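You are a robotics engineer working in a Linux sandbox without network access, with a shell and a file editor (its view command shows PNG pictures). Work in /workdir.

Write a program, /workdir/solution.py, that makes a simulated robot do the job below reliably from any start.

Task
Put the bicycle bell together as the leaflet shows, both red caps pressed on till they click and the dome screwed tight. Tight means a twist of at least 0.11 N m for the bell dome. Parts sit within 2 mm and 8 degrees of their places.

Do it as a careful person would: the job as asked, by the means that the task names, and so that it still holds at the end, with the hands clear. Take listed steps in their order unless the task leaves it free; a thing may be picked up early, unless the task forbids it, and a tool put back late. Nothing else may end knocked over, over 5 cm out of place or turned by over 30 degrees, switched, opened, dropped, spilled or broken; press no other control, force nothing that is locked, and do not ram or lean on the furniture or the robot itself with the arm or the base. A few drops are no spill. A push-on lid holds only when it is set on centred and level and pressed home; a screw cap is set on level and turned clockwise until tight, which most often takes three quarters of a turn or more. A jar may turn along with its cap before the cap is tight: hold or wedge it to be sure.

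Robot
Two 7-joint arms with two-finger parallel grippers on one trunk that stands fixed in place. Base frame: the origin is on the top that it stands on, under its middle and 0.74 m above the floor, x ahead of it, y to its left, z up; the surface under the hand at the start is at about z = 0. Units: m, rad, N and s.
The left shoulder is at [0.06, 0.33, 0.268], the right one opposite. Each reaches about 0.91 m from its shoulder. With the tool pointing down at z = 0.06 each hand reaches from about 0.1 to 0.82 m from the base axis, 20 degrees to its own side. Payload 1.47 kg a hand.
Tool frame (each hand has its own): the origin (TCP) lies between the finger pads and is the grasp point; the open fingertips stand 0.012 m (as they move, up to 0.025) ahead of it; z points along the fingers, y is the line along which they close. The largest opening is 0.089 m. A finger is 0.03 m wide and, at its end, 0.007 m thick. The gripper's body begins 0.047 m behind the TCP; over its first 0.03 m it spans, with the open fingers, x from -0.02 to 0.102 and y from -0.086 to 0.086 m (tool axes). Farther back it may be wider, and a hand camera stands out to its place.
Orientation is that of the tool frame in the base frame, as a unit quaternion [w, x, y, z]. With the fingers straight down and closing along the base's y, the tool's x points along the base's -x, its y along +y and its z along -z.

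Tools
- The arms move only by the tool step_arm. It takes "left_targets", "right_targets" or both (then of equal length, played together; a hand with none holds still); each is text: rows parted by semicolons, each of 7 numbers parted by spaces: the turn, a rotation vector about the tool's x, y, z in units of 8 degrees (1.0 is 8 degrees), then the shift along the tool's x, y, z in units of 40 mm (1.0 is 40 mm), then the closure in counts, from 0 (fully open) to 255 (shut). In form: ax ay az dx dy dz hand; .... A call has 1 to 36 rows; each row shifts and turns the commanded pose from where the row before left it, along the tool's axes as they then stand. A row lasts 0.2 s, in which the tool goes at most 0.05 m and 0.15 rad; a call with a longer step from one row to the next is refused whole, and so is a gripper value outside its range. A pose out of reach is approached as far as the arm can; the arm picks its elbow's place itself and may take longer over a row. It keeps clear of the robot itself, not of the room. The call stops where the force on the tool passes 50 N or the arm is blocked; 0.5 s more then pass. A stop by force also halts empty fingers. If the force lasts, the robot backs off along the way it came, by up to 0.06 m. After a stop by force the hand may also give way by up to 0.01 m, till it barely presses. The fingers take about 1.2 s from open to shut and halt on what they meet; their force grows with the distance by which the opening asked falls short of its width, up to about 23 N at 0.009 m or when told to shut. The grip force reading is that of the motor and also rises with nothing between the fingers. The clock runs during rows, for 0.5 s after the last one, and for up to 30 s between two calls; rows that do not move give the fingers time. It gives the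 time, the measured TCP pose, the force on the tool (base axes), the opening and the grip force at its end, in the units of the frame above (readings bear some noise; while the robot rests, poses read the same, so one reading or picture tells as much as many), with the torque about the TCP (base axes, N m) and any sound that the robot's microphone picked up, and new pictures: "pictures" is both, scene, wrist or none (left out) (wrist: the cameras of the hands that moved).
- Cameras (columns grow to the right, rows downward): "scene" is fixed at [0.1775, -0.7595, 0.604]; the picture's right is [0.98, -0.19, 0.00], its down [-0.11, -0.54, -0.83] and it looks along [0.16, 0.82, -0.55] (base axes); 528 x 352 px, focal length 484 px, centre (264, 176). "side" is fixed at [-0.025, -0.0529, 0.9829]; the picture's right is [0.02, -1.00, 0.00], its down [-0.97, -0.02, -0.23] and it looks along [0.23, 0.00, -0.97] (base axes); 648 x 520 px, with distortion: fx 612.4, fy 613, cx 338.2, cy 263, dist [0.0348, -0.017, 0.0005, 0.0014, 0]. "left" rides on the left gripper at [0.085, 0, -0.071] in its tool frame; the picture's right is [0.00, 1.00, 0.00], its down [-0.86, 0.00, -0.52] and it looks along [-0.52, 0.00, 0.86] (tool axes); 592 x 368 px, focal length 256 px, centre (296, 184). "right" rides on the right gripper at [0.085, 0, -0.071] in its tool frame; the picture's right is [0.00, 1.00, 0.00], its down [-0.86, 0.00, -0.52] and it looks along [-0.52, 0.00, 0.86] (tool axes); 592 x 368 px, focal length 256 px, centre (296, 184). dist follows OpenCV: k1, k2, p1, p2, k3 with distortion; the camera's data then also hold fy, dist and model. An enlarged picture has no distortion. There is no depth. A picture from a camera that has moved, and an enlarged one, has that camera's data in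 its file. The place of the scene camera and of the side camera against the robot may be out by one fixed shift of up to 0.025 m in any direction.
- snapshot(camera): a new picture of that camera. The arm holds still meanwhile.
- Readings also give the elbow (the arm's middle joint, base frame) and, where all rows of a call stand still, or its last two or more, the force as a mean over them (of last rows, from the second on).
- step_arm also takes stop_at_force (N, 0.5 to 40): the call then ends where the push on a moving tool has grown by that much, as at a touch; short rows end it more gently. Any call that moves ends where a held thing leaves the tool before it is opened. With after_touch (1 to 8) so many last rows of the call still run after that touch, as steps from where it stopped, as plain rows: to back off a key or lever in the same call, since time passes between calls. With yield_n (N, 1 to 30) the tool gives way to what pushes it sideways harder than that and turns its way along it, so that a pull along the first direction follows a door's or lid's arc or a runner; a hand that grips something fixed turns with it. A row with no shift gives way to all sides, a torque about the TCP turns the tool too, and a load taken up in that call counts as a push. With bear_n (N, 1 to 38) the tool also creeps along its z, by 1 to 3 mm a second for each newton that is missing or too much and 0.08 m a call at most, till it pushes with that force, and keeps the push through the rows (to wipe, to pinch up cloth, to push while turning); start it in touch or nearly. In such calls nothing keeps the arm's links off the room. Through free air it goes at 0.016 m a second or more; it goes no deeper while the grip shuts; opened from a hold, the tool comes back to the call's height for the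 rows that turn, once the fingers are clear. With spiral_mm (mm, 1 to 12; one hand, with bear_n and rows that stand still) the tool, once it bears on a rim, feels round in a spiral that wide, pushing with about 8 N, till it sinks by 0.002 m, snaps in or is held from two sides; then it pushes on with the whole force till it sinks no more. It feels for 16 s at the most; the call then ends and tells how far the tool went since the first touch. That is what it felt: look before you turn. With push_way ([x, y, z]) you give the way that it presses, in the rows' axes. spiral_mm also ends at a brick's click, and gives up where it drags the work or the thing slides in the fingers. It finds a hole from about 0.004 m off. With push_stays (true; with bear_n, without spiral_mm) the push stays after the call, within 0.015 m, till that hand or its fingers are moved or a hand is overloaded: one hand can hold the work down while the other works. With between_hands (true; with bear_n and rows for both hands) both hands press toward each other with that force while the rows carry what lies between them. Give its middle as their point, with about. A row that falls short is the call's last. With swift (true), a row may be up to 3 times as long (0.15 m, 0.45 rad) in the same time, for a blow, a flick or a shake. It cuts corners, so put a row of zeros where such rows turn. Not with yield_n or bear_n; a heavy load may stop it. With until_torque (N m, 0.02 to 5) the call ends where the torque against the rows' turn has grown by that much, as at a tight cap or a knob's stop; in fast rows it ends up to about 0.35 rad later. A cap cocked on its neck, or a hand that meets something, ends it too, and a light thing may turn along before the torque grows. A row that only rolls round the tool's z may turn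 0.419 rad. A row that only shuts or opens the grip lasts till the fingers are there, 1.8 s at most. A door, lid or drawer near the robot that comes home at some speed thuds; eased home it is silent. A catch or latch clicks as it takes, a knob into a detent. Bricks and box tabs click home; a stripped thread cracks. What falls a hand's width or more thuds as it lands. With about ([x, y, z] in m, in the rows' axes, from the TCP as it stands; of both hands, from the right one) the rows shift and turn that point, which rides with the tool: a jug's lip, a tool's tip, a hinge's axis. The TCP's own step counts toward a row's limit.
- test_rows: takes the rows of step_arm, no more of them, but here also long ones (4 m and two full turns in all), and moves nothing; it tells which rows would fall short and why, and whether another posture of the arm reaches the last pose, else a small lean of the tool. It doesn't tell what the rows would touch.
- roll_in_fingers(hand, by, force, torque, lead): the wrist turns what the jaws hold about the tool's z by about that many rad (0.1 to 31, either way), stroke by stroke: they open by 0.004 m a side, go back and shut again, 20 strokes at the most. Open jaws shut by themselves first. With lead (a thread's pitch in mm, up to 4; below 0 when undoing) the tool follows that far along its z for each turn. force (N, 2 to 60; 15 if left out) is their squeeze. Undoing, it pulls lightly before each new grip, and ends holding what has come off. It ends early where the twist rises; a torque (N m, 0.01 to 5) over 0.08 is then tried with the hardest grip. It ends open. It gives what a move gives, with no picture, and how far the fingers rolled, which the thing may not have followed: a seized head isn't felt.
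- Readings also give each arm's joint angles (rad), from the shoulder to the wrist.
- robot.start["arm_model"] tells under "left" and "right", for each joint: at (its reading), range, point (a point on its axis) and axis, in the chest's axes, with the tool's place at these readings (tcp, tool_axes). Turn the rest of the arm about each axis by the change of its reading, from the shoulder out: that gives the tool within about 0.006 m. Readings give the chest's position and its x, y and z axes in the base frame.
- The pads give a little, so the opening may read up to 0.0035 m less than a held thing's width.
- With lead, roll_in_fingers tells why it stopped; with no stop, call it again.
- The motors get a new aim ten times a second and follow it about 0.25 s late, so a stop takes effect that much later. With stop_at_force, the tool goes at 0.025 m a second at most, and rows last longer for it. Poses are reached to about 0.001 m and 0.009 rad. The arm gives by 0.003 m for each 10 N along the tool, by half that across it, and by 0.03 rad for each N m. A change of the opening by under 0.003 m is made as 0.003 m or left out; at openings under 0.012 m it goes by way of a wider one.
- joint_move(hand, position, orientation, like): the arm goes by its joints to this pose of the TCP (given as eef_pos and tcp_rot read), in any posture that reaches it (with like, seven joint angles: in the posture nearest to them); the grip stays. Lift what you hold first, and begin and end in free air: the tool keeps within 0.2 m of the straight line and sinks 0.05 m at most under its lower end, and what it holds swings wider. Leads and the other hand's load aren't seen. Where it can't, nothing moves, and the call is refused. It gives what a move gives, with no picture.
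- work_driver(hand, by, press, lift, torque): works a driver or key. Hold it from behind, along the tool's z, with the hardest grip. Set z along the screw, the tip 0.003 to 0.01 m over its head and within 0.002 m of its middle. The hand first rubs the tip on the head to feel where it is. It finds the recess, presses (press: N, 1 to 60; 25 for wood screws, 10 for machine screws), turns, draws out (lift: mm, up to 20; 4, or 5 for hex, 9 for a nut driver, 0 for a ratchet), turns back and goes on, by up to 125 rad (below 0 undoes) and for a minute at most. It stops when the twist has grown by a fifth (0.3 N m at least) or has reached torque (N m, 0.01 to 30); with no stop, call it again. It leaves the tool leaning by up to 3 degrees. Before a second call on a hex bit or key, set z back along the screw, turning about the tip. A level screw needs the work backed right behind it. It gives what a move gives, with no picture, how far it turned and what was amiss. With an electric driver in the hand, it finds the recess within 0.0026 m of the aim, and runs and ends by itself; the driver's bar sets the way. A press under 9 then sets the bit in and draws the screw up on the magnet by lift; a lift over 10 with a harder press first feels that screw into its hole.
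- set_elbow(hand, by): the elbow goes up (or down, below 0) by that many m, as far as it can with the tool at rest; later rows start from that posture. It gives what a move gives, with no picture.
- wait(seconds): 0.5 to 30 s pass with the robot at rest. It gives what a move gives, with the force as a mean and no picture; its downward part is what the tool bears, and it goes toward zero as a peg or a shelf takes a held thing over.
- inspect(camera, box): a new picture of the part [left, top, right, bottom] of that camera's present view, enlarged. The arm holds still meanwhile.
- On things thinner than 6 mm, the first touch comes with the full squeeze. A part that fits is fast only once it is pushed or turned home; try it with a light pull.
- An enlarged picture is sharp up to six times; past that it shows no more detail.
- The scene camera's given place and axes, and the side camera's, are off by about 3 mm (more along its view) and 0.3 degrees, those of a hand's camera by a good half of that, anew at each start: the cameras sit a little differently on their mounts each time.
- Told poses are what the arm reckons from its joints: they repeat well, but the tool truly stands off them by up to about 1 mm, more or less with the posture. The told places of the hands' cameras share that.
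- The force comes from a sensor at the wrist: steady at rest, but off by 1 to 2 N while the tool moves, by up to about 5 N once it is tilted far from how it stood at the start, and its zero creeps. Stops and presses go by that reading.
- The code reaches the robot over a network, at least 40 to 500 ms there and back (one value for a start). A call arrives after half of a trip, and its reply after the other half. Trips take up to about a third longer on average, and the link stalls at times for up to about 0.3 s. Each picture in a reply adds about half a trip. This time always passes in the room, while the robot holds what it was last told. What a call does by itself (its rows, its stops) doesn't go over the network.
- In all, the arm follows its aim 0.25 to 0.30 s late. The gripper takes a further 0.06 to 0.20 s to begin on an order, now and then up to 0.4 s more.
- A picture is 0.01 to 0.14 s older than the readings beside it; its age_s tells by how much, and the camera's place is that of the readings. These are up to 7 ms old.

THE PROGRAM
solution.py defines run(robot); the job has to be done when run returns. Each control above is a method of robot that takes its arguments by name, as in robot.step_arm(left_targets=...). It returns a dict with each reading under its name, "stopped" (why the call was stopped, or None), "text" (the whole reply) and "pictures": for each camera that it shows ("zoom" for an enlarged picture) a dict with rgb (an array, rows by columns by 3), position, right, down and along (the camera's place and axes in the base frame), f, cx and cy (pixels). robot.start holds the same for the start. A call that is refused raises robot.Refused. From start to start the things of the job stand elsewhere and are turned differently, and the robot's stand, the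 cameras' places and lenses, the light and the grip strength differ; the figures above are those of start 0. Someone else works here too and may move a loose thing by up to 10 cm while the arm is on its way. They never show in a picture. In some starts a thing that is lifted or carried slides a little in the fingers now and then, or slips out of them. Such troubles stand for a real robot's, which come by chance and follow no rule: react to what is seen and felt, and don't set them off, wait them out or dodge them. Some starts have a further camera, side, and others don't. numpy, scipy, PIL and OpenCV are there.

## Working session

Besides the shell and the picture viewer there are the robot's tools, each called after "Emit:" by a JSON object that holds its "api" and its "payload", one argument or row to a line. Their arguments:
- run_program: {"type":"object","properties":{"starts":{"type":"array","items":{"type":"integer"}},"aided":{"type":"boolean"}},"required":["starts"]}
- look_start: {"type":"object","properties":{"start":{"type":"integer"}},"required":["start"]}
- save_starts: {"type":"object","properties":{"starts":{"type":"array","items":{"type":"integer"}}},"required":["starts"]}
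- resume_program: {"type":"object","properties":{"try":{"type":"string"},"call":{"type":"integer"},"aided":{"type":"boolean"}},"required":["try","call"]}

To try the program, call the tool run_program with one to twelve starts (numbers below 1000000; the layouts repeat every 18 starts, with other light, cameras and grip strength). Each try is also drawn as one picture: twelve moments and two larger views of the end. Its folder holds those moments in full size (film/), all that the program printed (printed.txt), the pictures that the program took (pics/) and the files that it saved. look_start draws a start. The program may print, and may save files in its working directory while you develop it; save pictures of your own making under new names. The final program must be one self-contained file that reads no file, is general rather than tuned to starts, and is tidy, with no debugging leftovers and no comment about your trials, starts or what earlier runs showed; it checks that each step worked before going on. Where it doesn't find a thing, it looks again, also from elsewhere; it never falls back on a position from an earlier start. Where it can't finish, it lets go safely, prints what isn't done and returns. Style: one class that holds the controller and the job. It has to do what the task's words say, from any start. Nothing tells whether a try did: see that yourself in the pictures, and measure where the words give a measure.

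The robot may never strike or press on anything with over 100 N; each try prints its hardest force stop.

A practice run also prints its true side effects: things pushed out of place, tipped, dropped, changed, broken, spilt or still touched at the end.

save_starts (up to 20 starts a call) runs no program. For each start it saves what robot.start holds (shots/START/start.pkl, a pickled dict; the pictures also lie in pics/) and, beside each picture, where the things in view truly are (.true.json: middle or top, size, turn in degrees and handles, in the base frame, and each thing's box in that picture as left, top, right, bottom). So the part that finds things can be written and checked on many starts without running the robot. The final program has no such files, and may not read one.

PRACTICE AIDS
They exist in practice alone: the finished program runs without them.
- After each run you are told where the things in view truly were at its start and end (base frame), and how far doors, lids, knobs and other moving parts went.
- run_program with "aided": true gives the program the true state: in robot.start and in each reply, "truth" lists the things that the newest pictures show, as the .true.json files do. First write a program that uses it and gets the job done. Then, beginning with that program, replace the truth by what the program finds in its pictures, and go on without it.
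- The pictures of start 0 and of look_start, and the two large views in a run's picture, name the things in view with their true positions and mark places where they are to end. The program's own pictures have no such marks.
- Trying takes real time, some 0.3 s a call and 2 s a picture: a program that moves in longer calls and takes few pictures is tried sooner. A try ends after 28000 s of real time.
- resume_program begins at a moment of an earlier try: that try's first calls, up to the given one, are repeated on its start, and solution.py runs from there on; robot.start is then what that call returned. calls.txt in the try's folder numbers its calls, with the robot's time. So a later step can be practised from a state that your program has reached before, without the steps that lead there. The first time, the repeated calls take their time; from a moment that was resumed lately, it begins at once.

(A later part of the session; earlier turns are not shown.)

```bash
cd /workdir; cat src/e_job.py
```

```text
    # ------------------------------------------------------------------------------ picking

    @staticmethod
    def grips(name, seat):
        """Ways to hold a part that leave the fingers room at its seat, each with a cost."""
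        kind = KINDS[name]
        inward = -1 if seat[1, 3] > 0 else 1
        for side in (1, -1):
            lean = -side * inward
            styles = [(7 * lean * (name not in ("rotor", "lever", "dome")), 0)]
            if name != "lever":
                senses = (lean, -lean) if name == "dome" else (lean,)
                styles += [(11 * sense, pitch * sense) for pitch in (15, 30) for sense in senses]
            facing = 90 * side + {"gear": 18, "dome": -75}.get(name, 0)
            for offset, pitch in styles:
                tips = hand_pose((-18.3 * (name == "lever"), 0, kind.tips + abs(pitch) / 15), facing, pitch)
                yield abs(pitch) / 8, tips @ shift(offset, 0, -tip_reach(kind.width))

    def work_effort(self, hand, goal, wrist):
        """The effort of working at a pose and above it."""
        return self.effort(hand, goal, wrist) + 0.3 * min(10, self.effort(hand, shift(z=90) @ goal, wrist))

    def postures(self, hand, goal):
        return [(self.work_effort(hand, goal, wrist), wrist) for wrist in WRISTS]

    def pin_of(self, where):
        """The pin of its board on which a part sits, or None if it lies loose."""
        return next((pin for pin in self.pins if np.hypot(*where[:2, 3] - pin[:2]) < 4 and tilt_of(where) < 10), None)

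    def floor(self, name, where):
        """The height that the fingertips must keep above when they take this part."""
        return 0 if self.pin_of(where) else lowest(where, SKINS[name]) + 0.5

    def crowding(self, take, opening, where, least=1):
        """The cost of taking a part at this pose for the lack of room round the hand."""
        gap = min(self.clearance(lifted(take, lift), opening, self.pin_of(where)) for lift in (0, 20, 45))
        return max(0, 20 - gap) / 5 + max(0, 3 - gap) if gap >= least else np.inf

    def plans(self, name, where, seat):
        """The ways to take a part from `where` straight to its seat."""
        kind, floor, plans = KINDS[name], self.floor(name, where), []
        for awkward, grip in self.grips(name, seat):
            placing = self.known["stand"][0] @ seat @ grip
            at_seat = {(hand, wrist): self.work_effort(hand, placing, wrist) for hand in HANDS for wrist in WRISTS}
            for turn in range(0, 360, kind.period or 24):
                short = max(0, floor - lowest(where @ spin(turn) @ grip, hand_cloud(kind.width)))
                take = where @ spin(turn) @ shift(z=short) @ grip
                if tilt_of(where) > 60 or short > 3.7 or abs(take[2, 1]) > 0.4:
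                    continue
                handicap = awkward + short / 2 + 8 * abs(take[2, 1]) + self.crowding(take, kind.opening, where)
                plans += [Plan(cost + handicap + self.work_effort(hand, take, wrist), hand, wrist,
                               shift(z=short) @ grip, kind.width, kind.opening, turn, True)
                          for (hand, wrist), cost in at_seat.items() if cost < 12 and handicap < np.inf]
        return [plan for plan in plans if plan.cost < 30]

    def holds(self, name, where, facing, lean):
        """The poses, facing and leaning so, in which the fingers can close on a part as it lies,
        each with the width there and a cost for contacts that are askew or near the pads' edges."""
        points = carry(where, SKINS[name])
        low, high = points.min(0), points.max(0)
        corner = 14 * abs(np.sin(np.radians(lean)))
        for offset in range(-28, 29, 4):
            tips = hand_pose((low + high) / 2, facing, lean)
            tips[:3, 3] += offset * spin(facing)[:3, 0]
            tips[2, 3] = max(low[2] + 0.6, high[2] - 22) + corner
            x, y, z = carry(inverse(tips), points).T
            bite = np.minimum(14.7 - np.abs(x), -0.5 - z)
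            if bite.max() < 1:
                continue
            left, right = y[bite > 1].min(), y[bite > 1].max()
            bulge = max(left - y[bite > -2.5].min(), y[bite > -2.5].max() - right)
            if bulge < 0.8 and right - left > 3:
                sides = [(np.abs(y - side) < 0.5) & (bite > 1) for side in (left, right)]
                skew = cdist(*(np.column_stack([x, z])[side] for side in sides)).min() / (right - left)
                cost = 20 * skew + 10 * bulge + 14 / min(bite[side].max() for side in sides)
                if skew < 1.2:
                    yield cost, tips @ shift(0, (left + right) / 2, -tip_reach(right - left)), round(right - left)

    def releases(self, hand, wrist):
        """The easiest poses in which a hand can let go over bare table, each with its cost and its lean."""
        bare = np.unique(np.round(self.bare / 21), axis=0) * 21
        hemmed = 8 * (1 - (cdist(bare, bare) < 100).sum(1) / 70) + np.abs(bare[:, 0] - 310) / 40
        spots, releases = [], []
        for cost, *spot in sorted(zip(hemmed, *bare.T)):
            if 190 < spot[0] < 420 and len(spots) < 12 and all(np.linalg.norm(spot - other) > 70 for _, other in spots):
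                spots.append((cost, np.array(spot)))
        for lean in RELEASE_LEANS:
            options = []
            for (cost, spot), facing in product(spots, range(0, 360, 45)):
                goal = hand_pose((*spot, max(20, lean - 42)), facing, lean) @ shift(z=-25)
                forearm = carry(goal, [(0, 0, -80), (0, 0, -160), (0, 0, -250)])
                if np.all(cdist(forearm[forearm[:, 2] < 140, :2], bare).min(1) < 30) and self.clearance(goal, 30) > 20:
                    options.append(((cost + self.work_effort(hand, goal, wrist)) / 2, lean, goal))
            releases += sorted(options, key=lambda option: option[0])[:3]
        return [release for release in releases if release[0] < 10]

    @staticmethod
    def landings(name, grip, width):
        """For each lean, the cost of the part's tilt and fall when it is let go so, and the TCP's height for that."""
        landings = {}
        for lean in RELEASE_LEANS:
            tool = hand_pose((0, 0, 0), 0, lean)
            part, hand = lowest(tool @ inverse(grip), SKINS[name]), lowest(tool, hand_cloud(width)) - 1.5
            tilt = tilt_of(tool @ inverse(grip))
            cost = max(15, tilt) / 8 + (np.clip(tilt - 45, 0, 90) + max(0, part - hand)) / 2.5
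            landings[lean] = cost, -min(part, hand)
        return landings

    def relays(self, name, where):
        """The ways to take a part that cannot go straight to its seat and to set it down better."""
        plans, releases = [], cache(self.releases)
        for facing, lean in product(range(0, 360, 12), (-40, -30, -15, 0, 15, 30, 45)):
            effort = cache(lambda hand, wrist: self.work_effort(hand, take, wrist))
            for handicap, take, width in self.holds(name, where, facing, lean):
                grip, opening = inverse(where) @ take, width + 9
                handicap += 10 + self.crowding(take, opening, where)
                landings = self.landings(name, grip, width)
                for hand, wrist in product(HANDS, WRISTS):
                    if handicap < np.inf and effort(hand, wrist) < 12 and releases(hand, wrist):
                        release = min(cost + landings[slant][0] for cost, slant, _ in releases(hand, wrist))
                        plans.append(Plan(handicap + effort(hand, wrist) + release, hand, wrist, grip, width, opening))
        return plans

    def drags(self, name, where):
        """The ways to set a corner of the shut fingers on top of a part that lies hemmed in."""
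        points, plans = carry(where, SKINS[name]), []
        top = points[points[:, 2] > points[:, 2].max() - 1]
        for facing, lean in product(range(0, 360, 15), (-40, -25, 25, 45)):
            nearest = top[np.argmin(lean * top @ spin(facing)[:3, 0])]
            take = hand_pose((top.mean(0) + nearest) / 2, facing, lean) @ shift(15 * np.sign(lean), 0, -tip_reach(0))
            handicap = self.crowding(take, 0, where, -1) + self.crowding(lifted(take, 36), 24, where, -1)
            plans += [Plan(handicap + self.work_effort(hand, take, wrist), hand, wrist, inverse(where) @ take, 0, 24)
                      for hand, wrist in product(HANDS, WRISTS) if handicap < np.inf]
        return [plan for plan in plans if plan.cost < 40]

    @staticmethod
    def style(plan):
        return plan.hand, round(plan.width / 4), round(tilt_of(plan.grip) / 10), plan.direct

    def measure(self, name, views, guess):
        """A part's pose from two views, and how well they show it."""
        kind, loose = KINDS[name], not self.pin_of(guess)
        slack = (5, 5, 2, *[4 if loose else 0.3] * 2, 10 if kind.period else 0.1)
        views = [crisp(view) for view in views] if name == "dome" else views
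        where, share = cross_sight(views, kind.shape, [guess], 8, slack)
        return sight(views[1], kind.shape, [guess], 8, slack) if loose and share < 0.5 else (where, share)

    def check_hold(self):
        """Looks where the held part now sits in the fingers."""
        name, kind = self.held.name, KINDS[self.held.name]
        if self.width() < self.held.plan.width / 2:
            self.held, self.last_seen = None, self.tool()[:3, 3]
            if self.width() > 2:
                self.move(width=kind.opening)
            raise Hitch(f"the {name} is not in the fingers")
        if not self.held.plan.direct:
            return
        view = self.look(carry(self.tool() @ self.held.where, (0, 0, 15 * (name == "dome"))), 2 * kind.patch[1] + 12)
        view = crisp(view) if name == "dome" else view
        guess = view["tool"] @ self.held.where
        turns = (0, -6, 6) if name == "gear" else (0,)
        spare = 4 if kind.period else 0.1
        fits = [fit([view], kind.shape, guess @ spin(turn), (0.4, 0.4, 0.4, 2, 2, spare)) for turn in turns]
        where, share = max(fits, key=lambda result: result[1])
        if share < 0.6 or np.linalg.norm((where - guess)[:3, 3]) > 1:
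            tilts = [guess @ spin(turn) @ pose(turn=guess[:3, :3].T @ view["tool"][:3, 1] * tilt)
                     for turn in turns for tilt in (0, -8, 8, -16, 16)]
            where, share = max((where, share), sight(view, kind.shape, tilts, 8, (3, 3, 3, 5, 5, spare)),
                               key=lambda result: result[1])
        else:
            where = slide(view, where, guess, where[:3, 3] - view["camera"][:3, 3])
        if share < 0.4:
            raise Hitch(f"the {name} does not show in the fingers")
        self.held = self.held._replace(where=inverse(view["tool"]) @ where)

    def approach(self, name, where, seat):
        """Brings an open hand over the part by the easiest plan that the arm can follow."""
        plans = self.plans(name, where, seat)
        if not plans or self.setbacks:
            plans += self.relays(name, where)
        if (not plans or self.letdowns_at(where[:3, 3]) > 1) and lowest(where, SKINS[name]) < BOARD_TOP + 3:
            plans = self.drags(name, where) or plans
        centre = carry(where, (0, 0, 15 * (name == "dome")))
        for _ in range(min(len(plans), 16)):
            plan = min(plans, key=lambda other: other.cost + 0.3 * (other.hand != self.hand)
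                       + self.setbacks[other.hand, other.wrist] + self.setbacks[self.style(other)])
            self.use(plan.hand)
            sights = self.hover(where @ spin(plan.turn) @ plan.grip, plan.wrist, 36,
                                centre, 2 * KINDS[name].patch[1] + 14, plan.opening)
            if sights:
                return plan, *sights
            plans = [other for other in plans if other is not plan]
            self.setbacks[plan.hand, plan.wrist] += 0.7
        raise Hitch(f"no hand can get at the {name}")

    def drag(self, take):
        """Bears lightly on a part with shut fingers and draws it toward where there is most room."""
        def openness(way):
            low = shift(z=3 - lowest(take, hand_cloud(0))) @ take
            return sum(min(1, self.clearance(shift(*way * far) @ low, 0) / far) for far in (8, 20, 45))

        way = max((spin(angle)[:3, 0] for angle in range(0, 360, 20)), key=openness)
        self.move(width=0)
        self.move(lifted(take, 15), pace=10)
        self.move(lifted(take, -5), pace=1.5, stop_at_force=4)
        start = shift(z=-1.5) @ self.aim[self.hand]
        self.move(start, rest=1)
        self.move(shift(*45 * way) @ start, pace=3, stop_at_force=12)
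        self.move(lifted(self.aim[self.hand], 40), pace=10)

    def pick(self, name, seat):
        """Takes a part of this kind, if it can in a grip with which it goes onto the seat.
        One that it cannot take at all it draws out into the open."""
        guess = self.known[name].pop(0)
        self.last_seen = guess[:3, 3]
        plan, views, way_back = self.approach(name, guess, seat)
        where, share = self.measure(name, views, guess)
        self.setbacks[self.style(plan)] += 1.5
        if share < (0.5 if plan.direct else 0.42):
            raise Hitch(f"the {name} is no longer where it was")
        if tilt_of(where) < 5:
            where = shift(*where[:3, 3]) @ spin(yaw_of(where))
        where = self.settle(name, views[1], where) @ spin(plan.turn)
        take = where @ plan.grip
        if not plan.width:
            return self.drag(take)
        low = int(lowest(take, hand_cloud(plan.width)) < self.floor(name, where) + 1)
        aside = shift(*where[:3, 0] * -1.7 * (name == "lever" and plan.direct))
        if not (self.move(aside @ lifted(take, 32 if name == "dome" else 20), pace=10)
                and self.move(aside @ lifted(take, -3 * low), pace=3 - 1.5 * low, rest=low, stop_at_force=5)):
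            if np.linalg.norm((self.tool() - aside @ take)[:3, 3]) > 3:
                self.setbacks[plan.hand, plan.wrist] += 1
                raise Hitch(f"the fingers cannot get round the {name}")
            self.move(lifted(self.aim[self.hand], tip_reach(plan.width) - tip_reach(plan.opening) - 0.5))
        self.move(inverse(aside) @ self.aim[self.hand], width=0)
        self.move(rest=4)
        self.held = Held(name, inverse(self.tool()) @ where, plan)
        self.move(lifted(take, 20), pace=3)
        self.check_hold()
        self.move(*way_back[1:], pace=20)

    def set_down(self):
        """Lowers the held part onto bare table, as nearly upright as the hand can turn it, and lets go."""
        name, where, plan = self.held
        self.rise(self.aim[self.hand][2, 3] + 35 * (self.aim[self.hand][2, 3] < 140))
        landings, releases = self.landings(name, inverse(where), plan.width), self.releases(self.hand, self.wrist())
        for _, lean, goal in sorted(releases, key=lambda release: release[0] + landings[release[1]][0]):
            goal = shift(z=landings[lean][1] - goal[2, 3]) @ goal
            above = shift(z=20) @ goal
            if self.swing(goal, self.wrist()) and self.in_reach(above, goal) and self.move(above, pace=20):
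                break
        else:
            goal = shift(z=-self.aim[self.hand][2, 3]) @ self.aim[self.hand]
        self.move(goal, pace=1.5, rest=2, stop_at_force=4)
        self.last_seen = (self.tool() @ where)[:3, 3]
        self.held = None
        self.move(width=min(OPEN, plan.width + 30))
        self.move(shift(z=60) @ self.aim[self.hand], pace=10)

    # ------------------------------------------------------------------------------ placing

    def hover_any(self, goal, lift, width=None):
        """Hovers over a pose at the bell and returns both views. Only an empty hand may roll its wrist over."""
        stand = self.known["stand"][0]
        options = sorted((cost + (wrist != self.wrist()), wrist) for cost, wrist in self.postures(self.hand, goal))
        for wrist in [self.wrist()] if self.held else [wrist for cost, wrist in options if cost < np.inf]:
            sights = self.hover(goal, wrist, lift, carry(stand, (0, 0, 8)), 80, width)
            if sights:
                return sights[0]
        self.setbacks[self.hand, self.wrist()] += 3
        raise Hitch("the hand cannot get to the bell")

    def locate_stand(self, views):
        """Measures the stand anew, as the working hand sees it in its present posture."""
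        views = [{**view, "screens": view["screens"] + self.assembly()[1:]} for view in views]
        before = self.known["stand"][0]
        stand, share = cross_sight(views, STAND, [before], 5, (3, 3, 3, 0.1, 0.1, 1))
        if share > 0.5:
            stand = slide(views[1], stand, (stand + before) / 2, (0, 0, 1))
            self.known["stand"] = [shift(*stand[:3, 3]) @ spin(yaw_of(stand))]
        return self.known["stand"][0]

    def fitted_turn(self, name, view):
        """How far the lever or the rotor stands turned from its seat."""
        shape, seat = KINDS[name].shape, self.known["stand"][0] @ dict(STEPS)[name]
        view = {**view, "screens": view["screens"] + [pair for pair in self.assembly() if pair[0] is not shape]}
        guesses = [seat @ spin(turn) for turn in range(-42, 43, 6)]
        where, share = sight(view, shape, guesses, 1, (0.5, 0.5, 0.5, 2, 2, 5))
        if share < 0.5:
            raise Hitch(f"the {name} does not show on the bell")
        return yaw_of(inverse(seat) @ where)

    def hold_for(self, place):
        """The hand's pose that brings the held part to this place."""
        goal = place @ inverse(self.held.where)
        if self.held.name in ("lever", "rotor"):
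            return goal
        return place @ spin(wrap(yaw_of(self.aim[self.hand]) - yaw_of(goal))) @ inverse(self.held.where)

    def insert(self, place):
        """Lowers the held part onto its pin; where it lands on top of that, it tries again close by."""
        entry = KINDS[self.held.name].entry
        nearby = sorted(product(np.arange(-2, 3) * 0.9, repeat=2), key=lambda xy: np.hypot(xy[0], 1.6 * xy[1]))
        for offset in nearby:
            goal = shift(*(spin(yaw_of(self.tool()))[:3, :2] @ offset)) @ self.hold_for(place)
            if self.move(shift(z=entry + 3) @ goal, pace=8, stop_at_force=8):
                self.move(shift(z=-0.5) @ goal, pace=1, rest=2, stop_at_force=7)
            self.check_hold()
            if (self.tool() @ self.held.where)[2, 3] - place[2, 3] < min(3.5, 0.7 * entry):
                return
            self.move(shift(z=3) @ self.aim[self.hand])
        raise Hitch(f"the {self.held.name} does not go on")

    def upright_grip(self, name, seat):
        """The upright grip on a fitted part that suits the working hand best."""
        grips = [grip for cost, grip in self.grips(name, seat) if cost == 0]
        return min(grips, key=lambda grip: min(self.postures(self.hand, self.known["stand"][0] @ seat @ grip)))

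    def clicked(self):
        return "snap" in self.sounds or "click" in self.sounds

    def press_cap(self, seat):
        """Presses on top of a cap with shut fingers, keeping them from wandering; tells whether it has clicked."""
        push = seat @ shift(z=-KINDS["cap"].tips) @ self.upright_grip("cap", seat)
        if not self.clicked():
            views = self.hover_any(self.known["stand"][0] @ push, 25, 0)
            start = self.locate_stand(views) @ spin(self.fitted_turn("rotor", views[0])) @ push
            radial = np.cross(start[:3, 1], (0, 0, 1))
            self.move(shift(z=3) @ start, pace=8, stop_at_force=8)
            self.move(start, pace=1, rest=2)
            while not self.clicked() and self.force()[2] < PRESS and start[2, 3] - self.aim[self.hand][2, 3] < 22:
                drift = (inverse(start) @ self.tool())[1, 3]
                ease = 0.15 * (self.force() @ radial) * radial - 0.7 * drift * start[:3, 1]
                if not self.move(shift(*ease[:2], -1.5) @ self.aim[self.hand], pace=0.75, rest=2):
                    break
            self.move(start, shift(z=6) @ start, pace=1.5)
        return self.clicked()

    def screw_dome(self, place):
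        """Turns the dome down its thread in quarter turns, with the fingers clear of the lever;
        tells whether it got tight."""
        kind = KINDS["dome"]
        first = yaw_of(place) + 43 + 180 * (abs(wrap(yaw_of(self.tool()) - yaw_of(place))) > 90)
        centre = (self.tool() @ self.held.where)[:3, 3]
        grip, sweep, idle, snug = shift(*-centre) @ self.aim[self.hand], 45, self.twist(), False

        def hand_at(turn):
            return shift(*centre) @ spin(-turn) @ grip

        for stroke in range(1, 28):
            if not snug:
                snug = not self.move(*map(hand_at, np.arange(7.5, sweep + 1, 7.5)), until_torque=0.07)
            turn = wrap(yaw_of(grip) - yaw_of(self.aim[self.hand]))
            while turn < sweep - 1:
                turn += 1.5
                self.move(hand_at(turn), rest=2)
                if self.twist() - idle >= TIGHT:
                    return True
            snug = self.twist() - idle > 0.05
            centre = np.r_[centre[:2] + 0.1 * self.force()[:2], place[2, 3] - min(THREAD, 0.2 * stroke)]
            grip, sweep = hand_pose((0, 0, kind.tips + tip_reach(kind.width)), first), 90
            self.held = None
            self.move(width=kind.opening - 2)
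            self.move(hand_at(0))
            idle = self.twist()
            self.move(width=0)
        return False

    @staticmethod
    def is_at(where, place):
        return np.linalg.norm((where - place)[:3, 3]) < 3 and tilt_of(where) < 12

    def seated(self, name, seat):
        """Whether a part is seen at its seat, from where the hand is or else from a little farther off."""
        kind, place = KINDS[name], self.known["stand"][0] @ seat @ shift(z=-THREAD * (name == "dome"))
        for _ in range(3):
            view = self.look(carry(place, (0, 0, 15 * (name == "dome"))), 2 * kind.patch[1] + 20)
            view = crisp(view) if name == "dome" else {**view, "screens": view["screens"] + self.assembly()[1:]}
            guesses = [place @ spin(turn) for turn in ((0, -6, 6, -12, 12) if kind.period else (0,))]
            where, share = sight(view, kind.shape, guesses, 4, (1, 1, 1, 3, 3, 10 if kind.period else 0.1))
            if share > 0.55 and self.is_at(where, place):
                return True
            self.move(shift(z=20) @ self.aim[self.hand] @ shift(x=-20), rest=1)
        return False

    def let_go(self, name, lift=0):
        """Opens the fingers round a part, after a lift that gives them room, and draws them up clear of it."""
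        self.held, self.last_seen = None, self.tool()[:3, 3]
        self.move(shift(z=lift) @ self.aim[self.hand], rest=1)
        self.move(width=KINDS[name].opening)
        self.move(shift(z=KINDS[name].entry + 22) @ self.aim[self.hand], pace=8, rest=1)

    def place(self, name, seat):
        """Brings the held part onto its seat, fastens it if it is to be fastened, and lets go."""
        views = self.hover_any(self.known["stand"][0] @ seat @ inverse(self.held.where), KINDS[name].entry + 22)
        self.check_hold()
        for view in views:
            view["screens"].append((KINDS[name].shape, view["tool"] @ self.held.where))
        stand = self.locate_stand(views)
        turn = self.fitted_turn("rotor", views[0]) if name in ("ring", "cap") else 0
        self.insert(stand @ spin(turn) @ seat)
        tight = name == "dome" and self.screw_dome(stand @ seat)
        self.let_go(name, {"lever": 3.5, "dome": 0}.get(name, 1))
        if name == "dome" and not tight:
            raise Hitch("the dome does not get tight")
        if not self.seated(name, seat):
            raise (DeadEnd if tight else Hitch)(f"the {name} does not sit on its seat")

    def straighten(self, name, handle, seat):
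        """Tells whether the lever or the rotor stands straight; if it does not, turns it back by a handle."""
        pivot, grip = dict(STEPS)[name], shift(z=3.5 * (name == "lever")) @ self.upright_grip(handle, seat)
        views = self.hover_any(self.known["stand"][0] @ seat @ grip, 30, KINDS[handle].opening)
        stand, turn = self.locate_stand(views), self.fitted_turn(name, views[0])
        if abs(turn) < 3.5:
            return True
        way = [stand @ pivot @ spin(angle) @ inverse(pivot) @ seat @ grip for angle in np.linspace(turn, 0, 4)]
        self.move(shift(z=15) @ way[0], pace=10)
        if self.move(way[0], pace=2, stop_at_force=6):
            self.move(width=0)
            self.move(*way[1:], pace=1, rest=2)
        self.let_go(handle)
        return False

    # ------------------------------------------------------------------------------ the whole job

    def fit_part(self, name, seat):
        """Takes a part to its seat and tells whether it is there. A lost part is first looked for,
        and one that lies awkwardly is only set down better."""
        if len(self.known[name]) < [other for other, _ in STEPS[len(self.fitted):]].count(name):
            if name != "dome" and np.hypot(*(self.tool() - self.known["stand"][0])[:2, 3]) < 50:
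                self.rise(self.known["stand"][0][2, 3] + 70)
                if self.seated(name, seat):
                    return True
            self.find(name, self.last_seen)
        if name == "dome" and np.hypot(*(self.known[name][0] - self.known["stand"][0])[:2, 3]) > 40:
            self.askew = [part for part, handle, place in (("rotor", *self.fitted[-1]), ("lever", *STEPS[0]))
                          if not self.persist(6, self.straighten, part, handle, place)]
        self.pick(name, seat)
        if not (self.held and self.held.plan.direct):
            return False
        self.place(name, seat)
        return True

    def persist(self, times, step, *arguments):
        """Repeats a step until it tells that it has worked, and ends each attempt with an empty hand."""
        for _ in range(times):
            try:
                if step(*arguments):
                    return True
            except Hitch as hitch:
                print(f"Hitch: {hitch}.")
                self.letdowns.append(self.last_seen[:2])
            with suppress(Hitch):
                if self.held:
                    self.set_down()
        return False

    def run(self):
        undone = [name for name, _ in STEPS]
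        try:
            for self.hand in ("right", "left"):
                self.rise(400)
                self.park()
                self.table += table_ends(self.look())
            self.survey()
            for name, seat in STEPS:
                self.setbacks, self.letdowns = Counter(), []
                self.sounds, self.last_seen = "", self.known["stand"][0][:3, 3]
                if not self.persist(20, self.fit_part, name, seat):
                    raise DeadEnd(f"the {name} could not be fitted")
                self.fitted.append((name, seat))
                if name == "cap" and not self.persist(4, self.press_cap, seat):
                    raise DeadEnd("the cap does not click")
                undone.remove(name)
        except (Hitch, DeadEnd) as reason:
            print(f"Stopped: {reason}.")
        self.park()
        undone += [f"straightening the {name}" for name in self.askew]
        print(f"Not done: {', '.join(undone)}." if undone else "The bell is put together.")
```

```bash
cd /workdir; cat src/c_arm.py
```

```text
# ---------------------------------------------------------------------------------- the job
TRAVEL, ROLL_HEIGHT = 190, 290  # heights for moves in free air
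TABLE_DEPTH, BOARD_TOP = 650, 8.7
RELEASE_LEANS = (0, 20, 40, 55, 65, 75)

# Something to keep clear of: an upright box with rounded corners, or without its halves a cylinder.
Post = namedtuple("Post", "x y radius top half_x half_y turn", defaults=(0, 0, 0))
TRUNK_POSTS = [Post(0, 0, 48, 55), Post(48, 0, 25, 112), Post(-10, 0, 22, 900)]
STAND_POSTS = [Post(0, 0, 29, 1), Post(0, 41.2, 0, -7, 16, 8.5), Post(0, -6, 0, -6, 12, 39),
               Post(0, 0, 0, -63, 32, 61.5), *[Post(x, y, 6, -58) for x in (-23, 23) for y in (-53, 53)]]

# rest: height of the origin on its board or the table; patch: radii of its colour patch;
# period: its turn of symmetry; width, opening: jaws on it and round it; tips: where the
# fingertips hold it, above its origin; entry: how far it slides down its pin.
Kind = namedtuple("Kind", "shape rest patch period width opening tips entry")
KINDS = {"stand": Kind(STAND, 72, (40, 72), 360, 0, 0, 0, 0),
         "lever": Kind(LEVER, 27, (15, 25), 360, 4, 12.6, -1.5, 9),
         "gear": Kind(GEAR, 29.5, (8, 14), 18, 18.4, 28, -4.3, 9.6),
         "rotor": Kind(ROTOR, 36.5, (12, 23), 180, 12, 21, -8.3, 27),
         "ring": Kind(RING, 25, (7, 11), 0, 14, 22, -5.5, 7),
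         "cap": Kind(CAP, 27, (5, 10), 0, 10, 18, -6, 4),
         "dome": Kind(DOME, 0, (21, 33), 0, 57, 68, 3, 24)}
SKINS = {name: skin(kind.shape) for name, kind in KINDS.items()}
PARTS = [name for name in KINDS if name != "stand"]

# The boards that the parts come on: two kinds that stand in line along each, and its half width.
BOARDS = (("rotor", "gear", 45), ("cap", "ring", 52))

# The leaflet's steps, each with the part's seat on the stand; the dome's is the start of its thread.
STEPS = [("lever", shift(*LEVER_PIN, 7) @ spin(-10)), ("gear", shift(*GEAR_PIN, 9.5)), ("rotor", shift(z=19.5)),
         *[("ring", shift(*peg, 17)) for peg in PEGS], *[("cap", shift(*peg, 24)) for peg in PEGS],
         ("dome", shift(z=9))]
THREAD = 3.2  # how far the dome goes down its thread
TIGHT = 0.18  # N m
PRESS = 41  # the hardest push on a cap, in N

# grip: the tool's pose in the frame of the part, once that is turned by `turn` about its own axis;
# width: that of the part between the fingers, or 0 if it is only dragged;
# direct: whether the part goes straight to its seat, or is first set down to be taken anew.
Plan = namedtuple("Plan", "cost hand wrist grip width opening turn direct", defaults=(0, False))
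# where: the part's pose in the tool frame.
Held = namedtuple("Held", "name where plan")


class Hitch(Exception):
    """A step did not work out, but may be tried again."""


class DeadEnd(Exception):
    """The job cannot be finished."""


class BellAssembly:
    """Controller of both arms and their cameras, and the job itself."""

    def __init__(self, robot):
        self.robot, self.state = robot, robot.start
        self.hand = "left"
        self.aim = {hand: self.tool(hand) for hand in HANDS}
        self.closure = dict.fromkeys(HANDS, 0)
        self.arms = {hand: self.read_arm(hand) for hand in HANDS}
        self.told_mount = {hand: inverse(self.tool(hand)) @ self.told_camera(robot.start["pictures"][hand])
                           for hand in HANDS}
        self.mount = dict(self.told_mount)
        self.calibrated = set()
        self.known = {name: [] for name in KINDS}
        self.table = [-500, 500]
        self.table_colour = None
        self.paper, self.bare = np.zeros((0, 2)), np.zeros((0, 2))
        self.pins, self.boards = [], []
        self.fitted, self.askew = [], []
        self.held, self.last_seen, self.letdowns = None, None, []
        self.sounds = ""
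        self.setbacks = Counter()

    # ------------------------------------------------------------------------------ readings

    def call(self, control, **arguments):
        """Calls one of the robot's controls and notes any sound that comes with the reply."""
        reply = getattr(self.robot, control)(**arguments)
        self.sounds += " ".join(row for row in reply["text"].splitlines() if "heard" in row)
        return reply

    def read_arm(self, hand):
        model = self.robot.start["arm_model"][hand]
        axes = np.array(model["axis"])
        turn = Rotation.from_matrix(np.array(model["tool_axes"]).T).as_rotvec(degrees=True)
        return {"at": np.degrees(model["at"]), "range": np.degrees(model["range"]),
                "point": 1000 * np.array(model["point"]), "axis": axes / np.linalg.norm(axes, axis=1)[:, None],
                "tool": pose(1000 * np.array(model["tcp"]), turn),
                "chest": 1000 * np.array(self.robot.start["chest position"])}

    def tool(self, hand=None):
        w, x, y, z = self.state[f"{hand or self.hand}_tcp_rot"]
        return pose(1000 * np.array(self.state[f"{hand or self.hand}_eef_pos"]),
                    Rotation.from_quat([x, y, z, w]).as_rotvec(degrees=True))

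    def width(self):
        return 1000 * self.state[f"{self.hand}_grip_width"]

    def force(self):
        return np.array(self.state[f"{self.hand}_force"])

    def twist(self):
        return self.state[f"{self.hand}_torque"][2]

    def angles(self):
        return np.degrees(self.state[f"{self.hand}_joint angles"])

    def wrist(self):
        return min(WRISTS, key=lambda wrist: abs(wrist - self.angles()[4]))

    @staticmethod
    def told_camera(picture):
        axes = Rotation.from_matrix(np.array([picture[key] for key in ("right", "down", "along")]).T)
        return pose(1000 * np.array(picture["position"]), axes.as_rotvec(degrees=True))

    def look(self, at=None, size=None):
        """A view through the working hand's camera, enlarged to show `size` mm around `at`."""
        whole = self.robot.start["pictures"][self.hand]
        if at is None:
            picture = self.call("snapshot", camera=self.hand)["pictures"][self.hand]
        else:
            frame = np.array(whole["rgb"].shape[1::-1])
            x, y, depth = carry(inverse(self.tool() @ self.mount[self.hand]), at)
            half = frame / 2 * np.clip(size * whole["f"] / depth / frame[1], 1 / 6, 1)
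            middle = np.clip([whole["cx"], whole["cy"]] + whole["f"] * np.array([x, y]) / depth, half, frame - half)
            window = [round(v) for v in (*(middle - half), *(middle + half))]
            picture = self.call("inspect", camera=self.hand, box=window)["pictures"]["zoom"]
        tool = self.told_camera(picture) @ inverse(self.told_mount[self.hand])
        rgb = np.asarray(picture["rgb"])
        return {"rgb": rgb, "soft": cv2.GaussianBlur(np.sqrt(np.float32(rgb) + 4), (0, 0), 1),
                "f": picture["f"], "centre": np.array([picture["cx"], picture["cy"]]),
                "camera": tool @ self.mount[self.hand], "tool": tool,
                "screens": [(fingers(self.width(), 0.3), tool @ FINGER_AXES)]}

    # ------------------------------------------------------------------------------ room to move

    def paper_gap(self, points, radius=0):
        """How far balls round the points stay in front of the leaflets, which lean away from the robot."""
        beside = np.abs(points[:, 1:2] - self.paper[:, 1]) < radius + 15
        return np.min(self.paper[:, 0] + 0.4 * points[:, 2:] - points[:, :1] - radius, where=beside, initial=999)

    def built(self):
        """The stand and the parts on it, as (name, pose) pairs."""
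        seats = [("stand", np.eye(4)), *self.fitted]
        return [(name, stand @ seat) for stand in self.known["stand"] for name, seat in seats]

    def posts(self):
        """All that is known to stand on the table."""
        posts = TRUNK_POSTS + self.boards + [Post(*self.arms[hand]["point"][0, :2], 62, 330) for hand in HANDS]
        for stand in self.known["stand"]:
            posts += [Post(*carry(stand, (x, y, 0))[:2], radius, stand[2, 3] + top, half_x, half_y, yaw_of(stand))
                      for x, y, radius, top, half_x, half_y, _ in STAND_POSTS]
        for name in PARTS:
            posts += [Post(*where[:2, 3], KINDS[name].patch[1] - 3, where[2, 3] + (30 if name == "dome" else 6))
                      for where in self.known[name]]
        return posts

    def clearance(self, tool, width, own_pin=None):
        """The least gap between the hand at this pose and the things on the table."""
        posts = self.posts() + [pin for pin in self.pins if pin != own_pin]
        x, y, radius, top, half_x, half_y, turn = np.array(posts).T
        points = carry(tool, hand_cloud(width))
        local = (points[:, :1] - x + 1j * (points[:, 1:2] - y)) * np.exp(-1j * np.radians(turn))
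        beside = np.hypot(np.maximum(abs(local.real) - half_x, 0), np.maximum(abs(local.imag) - half_y, 0)) - radius
        gap = min(np.maximum(beside, points[:, 2:] - top).min(), self.paper_gap(points))
        for name, where in self.built():
            spots = carry(where, SKINS[name][::5])
            gap = min(gap, np.maximum(cdist(points[:, :2], spots[:, :2]) - 3.5, points[:, 2:] - spots[:, 2]).min())
        return gap

    def room(self, hand, angles):
        """How far the arm stays clear of the table, of the leaflets and of any wall at the table's ends."""
        tool, joints, _ = arm_chain(self.arms[hand], angles)
        x, y, _ = np.vstack([joints[3:], carry(tool, [(0, 40, -30), (0, -40, -30), (70, 0, -70)])]).T
        walls = np.min([y - min(self.table), max(self.table) - y, TABLE_DEPTH - x], 0) - (4 * [90] + 3 * [55])
        paper = self.paper_gap(np.vstack([joints[5], carry(tool, (0, 0, -150))]), 50)
        return min(walls.min(), joints[3:, 2].min() - 75, paper)

    def effort(self, hand, goal, wrist):
        """How awkward a pose is for a hand: for its joints, its elbow, and for nearness to the shoulders."""
        angles = joint_angles(self.arms[hand], goal, wrist)
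        room = -1 if angles is None else self.room(hand, angles)
        if room < 0:
            return np.inf
        flange_and_camera = carry(goal, [(0, 0, -200), (100, 0, -70)])[:, :2]
        crowding = 0
        for side in HANDS:
            needed = (215, 160) if side != hand else (150 if wrist > 0 else 195, 135)
            distances = np.linalg.norm(flange_and_camera - self.arms[side]["point"][0, :2], axis=1)
            crowding += np.maximum(needed - distances, 0).sum()
        return strain(self.arms[hand], angles) + crowding / 8 + max(0, 50 - room) / 25

    # ------------------------------------------------------------------------------ motion

    def path(self, goals, pace):
        """Poses that lead from the commanded one straight from goal to goal, `pace` mm at a time,
        in steps that the arm takes without rounding them."""
        path = [self.aim[self.hand]]
        for start, goal in zip([path[0], *goals], goals):
            way = inverse(start) @ goal
            count = int(max(1, np.ceil(np.linalg.norm(way[:3, 3]) / pace), np.ceil(np.linalg.norm(turn_of(way)) / 8)))
            for part in np.arange(1, count + 1) / count:
                step = inverse(path[-1]) @ start @ pose(part * way[:3, 3], part * turn_of(way))
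                path.append(path[-1] @ pose(step[:3, 3].round(1), np.degrees(np.radians(turn_of(step)).round(3))))
        return path

    def targets(self, path):
        steps = [inverse(before) @ after for before, after in zip(path, path[1:])]
        rows = [" ".join(f"{v:.5f}" for v in (*turn_of(step) / 8, *step[:3, 3] / 40)) for step in steps]
        return {f"{self.hand}_targets": "; ".join(f"{row} {self.closure[self.hand]}" for row in rows)}

    def in_reach(self, *goals):
        return "fall short" not in self.call("test_rows", **self.targets(self.path(goals, 1000)[:37]))["text"]

    def move(self, *goals, pace=30, width=None, rest=0, **options):
        """Moves the working hand straight through the goals; tells whether it got there unhindered."""
        if width is not None:
            self.closure[self.hand] = int(np.clip(round(255 * (1 - width / OPEN)), 0, 255))
        path = self.path(goals or [self.aim[self.hand]], pace)
        path += [path[-1]] * rest
        for first in range(0, len(path) - 1, 36):
            stretch = path[first:first + 37]
            self.state = self.call("step_arm", **self.targets(stretch), **options)
            if not self.arrive(stretch):
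                return False
        return True

    def arrive(self, path):
        """Whether the last call got to the end of its path; notes the pose that later rows start from."""
        finished = not self.state["stopped"] and "out of reach" not in self.state["text"]
        self.aim[self.hand] = path[-1] if finished else self.tool()
        if self.held and "left the tool" in self.state["text"]:
            name, self.held, self.last_seen = self.held.name, None, self.tool()[:3, 3]
            raise Hitch(f"the {name} has slipped out of the fingers")
        if "on the row's line" in self.state["text"]:
            way = (path[-1] - path[0])[:3, 3]
            self.aim[self.hand] = shift(*way * (way @ (self.tool() - path[-1])[:3, 3]) / (way @ way + 1e-9)) @ path[-1]
        return finished and np.linalg.norm((self.tool() - path[-1])[:3, 3]) < 4 + 0.4 * np.linalg.norm(self.force())

    def rise(self, height=TRAVEL, ahead=-np.inf):
        """Draws the hand up to at least this height, and at least so far ahead of the trunk."""
        x, _, z = self.aim[self.hand][:3, 3]
        if height > z + 1 or ahead > x + 1:
            self.move(shift(max(0, ahead - x), 0, max(0, height - z)) @ self.aim[self.hand])

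    def joint_move(self, *route):
        """Goes through these postures in free air if there is room all the way; tells whether it got there."""
        legs = zip([self.angles(), *route], route)
        room = [self.room(self.hand, angles) for leg in legs for angles in np.linspace(*leg, 6)]
        if min(room) < min(0, room[0]):
            return False
        for angles in route:
            goal = arm_chain(self.arms[self.hand], angles)[0]
            x, y, z, w = Rotation.from_matrix(goal[:3, :3]).as_quat().tolist()
            try:
                self.state = self.call("joint_move", hand=self.hand, position=(goal[:3, 3] / 1000).tolist(),
                                       orientation=[w, x, y, z], like=np.radians(angles).tolist())
            except self.robot.Refused:
                return False
            if not self.arrive([goal]):
                return False
        return True

    def roll_over(self, wrist):
        """Rolls the forearm to this posture, high over the table and in steps that keep the swing known."""
        for x, y in ((330, 250), (330, 120), (330, 380), (400, 150), (400, 300), (380, 30)):
            station = (x, y * SIDE[self.hand], ROLL_HEIGHT)
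            ends = [joint_angles(self.arms[self.hand], hand_pose(station, 180 * bool(roll)), roll)
                    for roll in (self.wrist(), wrist)]
            if all(end is not None for end in ends) and self.joint_move(*np.linspace(*ends, 4)):
                return True
        return False

    def swing(self, goal, wrist=0):
        """Carries the hand through free air to above the goal, or to a roomier pose near that."""
        goal = shift(z=max(0, TRAVEL - goal[2, 3])) @ goal
        self.rise(140)
        self.rise(TRAVEL, ahead=170)
        for roll in (0, wrist):
            if self.wrist() not in (wrist, roll) and not self.roll_over(roll):
                return False
        for start in ((TRAVEL, 170), (TRAVEL + 60, 260)):
            self.rise(*start)
            for ahead, above in ((0, 0), (0, 60), (50, 30), (100, 50), (50, 100), (150, 100)):
                gate = shift(ahead, 0, above) @ goal
                if (self.effort(self.hand, gate, wrist) < 4 + ahead / 50
                        and self.joint_move(joint_angles(self.arms[self.hand], gate, wrist))):
                    return True
        return False

    def park(self):
        """Puts the working hand high on its own side, clear of the work and of the other arm."""
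        home = hand_pose((300, 370 * SIDE[self.hand], 520), 0)
        return self.swing(home) or (self.swing(hand_pose((300, 0, 400), 0)) and self.swing(home))

    def use(self, hand):
        if hand != self.hand:
            if not self.park():
                raise Hitch(f"the {self.hand} hand cannot get out of the way")
            self.hand = hand
        if hand not in self.calibrated:
            self.calibrate()

    def outlooks(self, high, near, target, wrist, width):
        """Poses round `high` that show the target clear of the fingers and from another angle than `near`."""
        def ray(tool):
            return unit(target - (tool @ self.mount[self.hand])[:3, 3])

        found = []
        for x, y in product((-70, -45, -20, 20), (0, 60, -60)):
            outlook = shift(*(spin(yaw_of(high))[:3, :2] @ (x, y))) @ high
            _, down, along = ray(outlook) @ (outlook @ self.mount[self.hand])[:3, :3]
            parallax = np.degrees(np.arccos(min(1, ray(outlook) @ ray(near))))
            if -0.56 < down / along < 0.1 * bool(y) and self.clearance(outlook, width) > 10:
                cost = max(0, 28 - parallax) / 6 + abs(y) / 120 + self.effort(self.hand, outlook, wrist)
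                found.append((cost, outlook))
        return [outlook for cost, outlook in sorted(found, key=lambda entry: entry[0]) if cost < np.inf]

    def hover(self, goal, wrist, lift, target, size, width=None):
        """Brings the hand to `lift` over the goal, with one view of the target from high up and
        another from there. Returns both views and the way back, or None if there is no way."""
        high, near = lifted(goal, max(95, 145 - goal[2, 3])), lifted(goal, lift)
        outlooks = self.outlooks(high, near, target, wrist, width or self.width())
        if not (outlooks and self.swing(outlooks[0], wrist)):
            return None
        for outlook in outlooks[:3]:
            way = [outlook, lifted(near, 45), near]
            if self.in_reach(*way, goal):
                if not self.move(outlook, width=width):
                    return None
                first = self.look(target, size)
                if not self.move(*way[1:], pace=20, rest=1):
                    return None
                return [first, self.look(target, size)], way[::-1]
        return None
```

View /workdir/runs/034_start509/film.png

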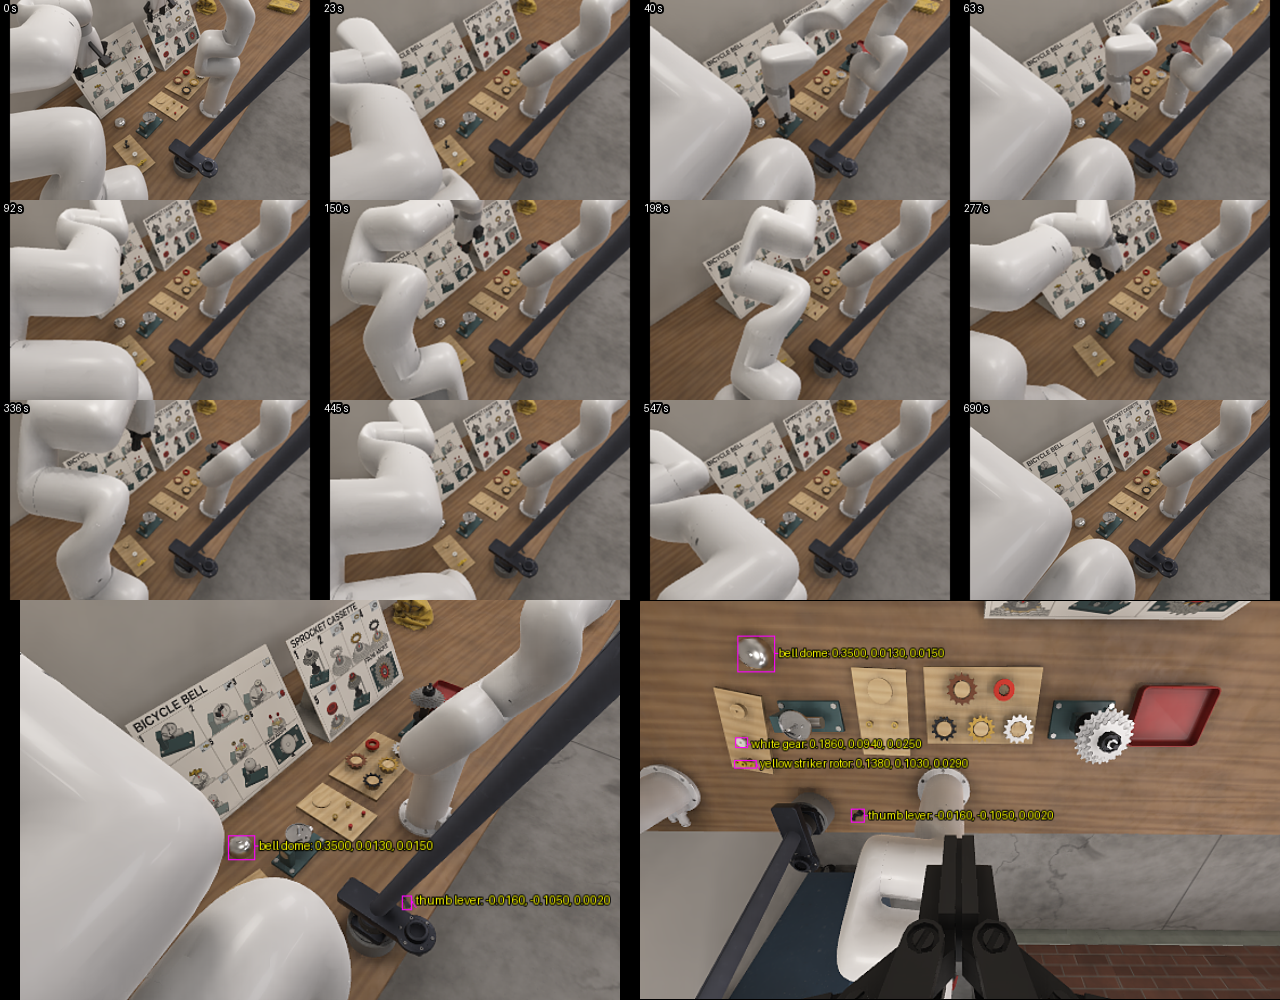

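View /workdir/runs/034_start511/film.png

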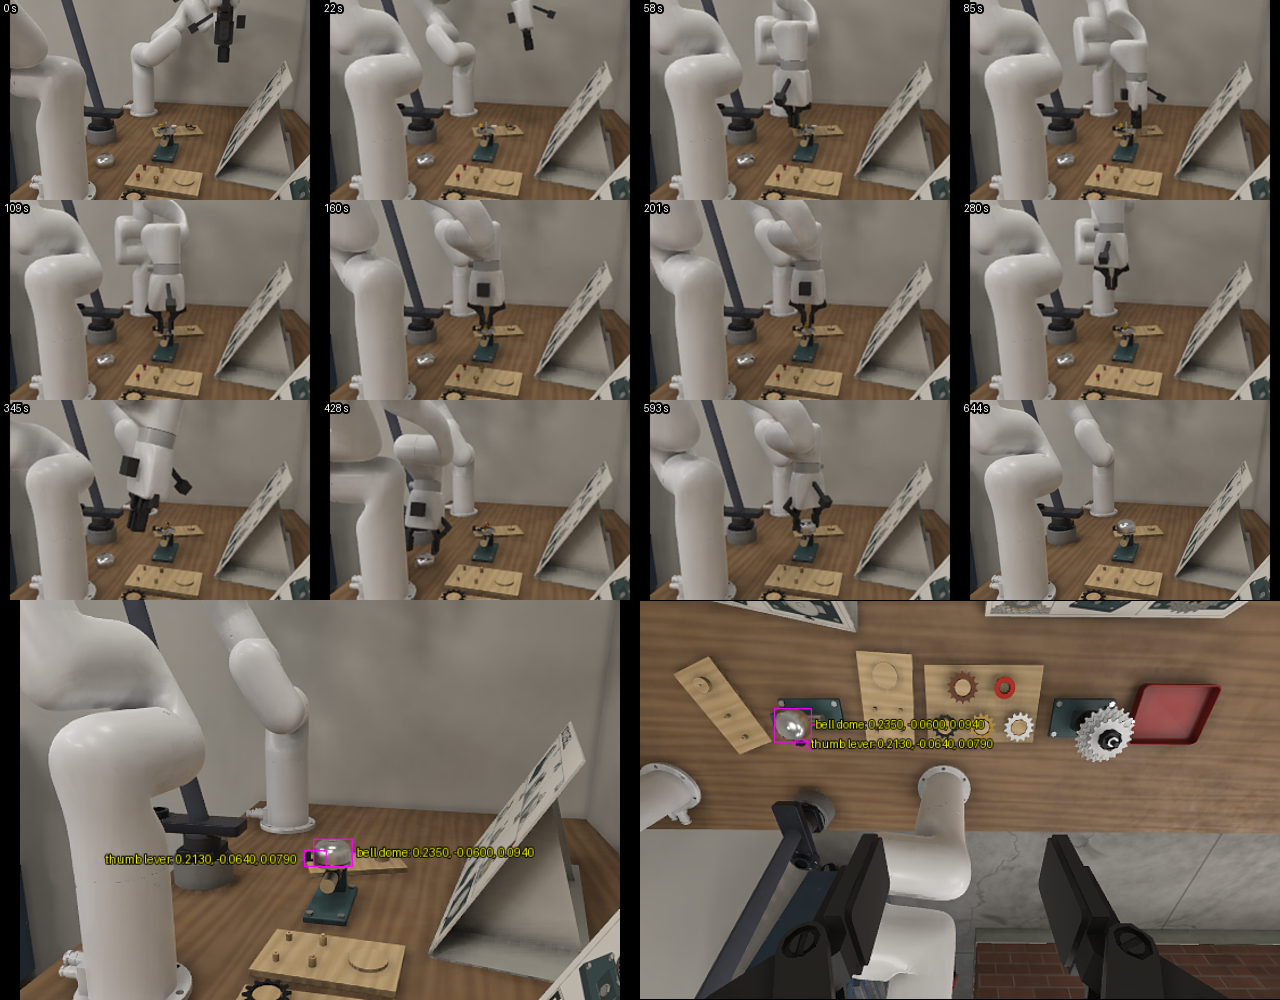

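```bash
cd /workdir; grep -l "slipped\|not in the fingers" runs/*/printed.txt | while read f; do echo "$f: $(grep -h 'slipped\|not in the fingers\|Stopped\|put together' $f | cut -c1-70 | tr '\n' '|' | cut -c1-260)"; done | grep -v "^runs/03[23]" | tail -40; ls runs | cut -c1-3 | uniq -c | tr '\n' ' '
```

```text
runs/022_start10/printed.txt: the lever is not in the fingers|<run_path>.Hitch: the lever is not in the fingers|
runs/022_start13/printed.txt: <run_path>.Hitch: the dome is not in the fingers|
runs/024_start10/printed.txt: Hitch: the lever has slipped out of the fingers.|Stopped: the lever could not be fitted. Not done: lever, gear, rotor, |
runs/024_start13/printed.txt: Hitch: the lever has slipped out of the fingers.|Stopped: the lever could not be fitted. Not done: lever, gear, rotor, |
runs/024_start3/printed.txt: Hitch: the lever has slipped out of the fingers.|Stopped: the cap could not be fitted. Not done: cap, dome.|
runs/025_start12/printed.txt: Hitch: the cap has slipped out of the fingers.|Stopped: the cap could not be fitted. Not done: cap, cap, dome.|
runs/027_start200/printed.txt: Hitch: the lever has slipped out of the fingers.|Stopped: the lever could not be fitted. Not done: lever, gear, rotor, |
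runs/027_start203/printed.txt: Hitch: the gear has slipped out of the fingers.|Hitch: the rotor has slipped out of the fingers.|Stopped: the rotor could not be fitted. Not done: rotor, ring, ring, c|
runs/027_start206/printed.txt: Hitch: the lever has slipped out of the fingers.|Stopped: the lever could not be fitted. Not done: lever, gear, rotor, |
runs/027_start217/printed.txt: Hitch: the lever has slipped out of the fingers.|Stopped: the lever could not be fitted. Not done: lever, gear, rotor, |
runs/027_start229/printed.txt: Hitch: the lever has slipped out of the fingers.|Stopped: the lever could not be fitted. Not done: lever, gear, rotor, |
runs/029_start217/printed.txt: Hitch: the dome is not in the fingers.|The bell is put together.|
runs/030_start206/printed.txt: Hitch: the rotor has slipped out of the fingers.|Stopped: the rotor could not be fitted. Not done: rotor, ring, ring, c|
runs/030_start302/printed.txt: Hitch: the dome has slipped out of the fingers.|Hitch: the dome has slipped out of the fingers.|The bell is put together.|
runs/031_start402/printed.txt: Hitch: the lever has slipped out of the fingers.|Stopped: test over.|
runs/031_start403/printed.txt: Hitch: the lever has slipped out of the fingers.|Stopped: the rotor is not to be seen.|
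runs/031_start404/printed.txt: Hitch: the gear is not in the fingers.|Hitch: the gear has slipped out of the fingers.|Stopped: the gear could not be fitted.|
runs/031_start405/printed.txt: Hitch: the gear has slipped out of the fingers.|Hitch: the gear is not in the fingers.|Hitch: the gear is not in the fingers.|Stopped: the gear could not be fitted.|
runs/034_start500/printed.txt: Hitch: the lever has slipped out of the fingers.|Hitch: the dome has slipped out of the fingers.|The bell is put together.|
runs/034_start509/printed.txt: Hitch: the lever has slipped out of the fingers.|Stopped: the lever is not to be seen where a hand can get at it.|
      1 002       1 003       1 005       1 006       1 007       1 008       1 009       2 010       8 011       1 012       1 013       2 014       1 015       1 016       1 017      10 018       1 019       4 020       1 021       6 022       1 023       6 024       6 025       8 026      12 027       6 028       2 029       8 030       6 031       3 032       8 033      12 034 
```

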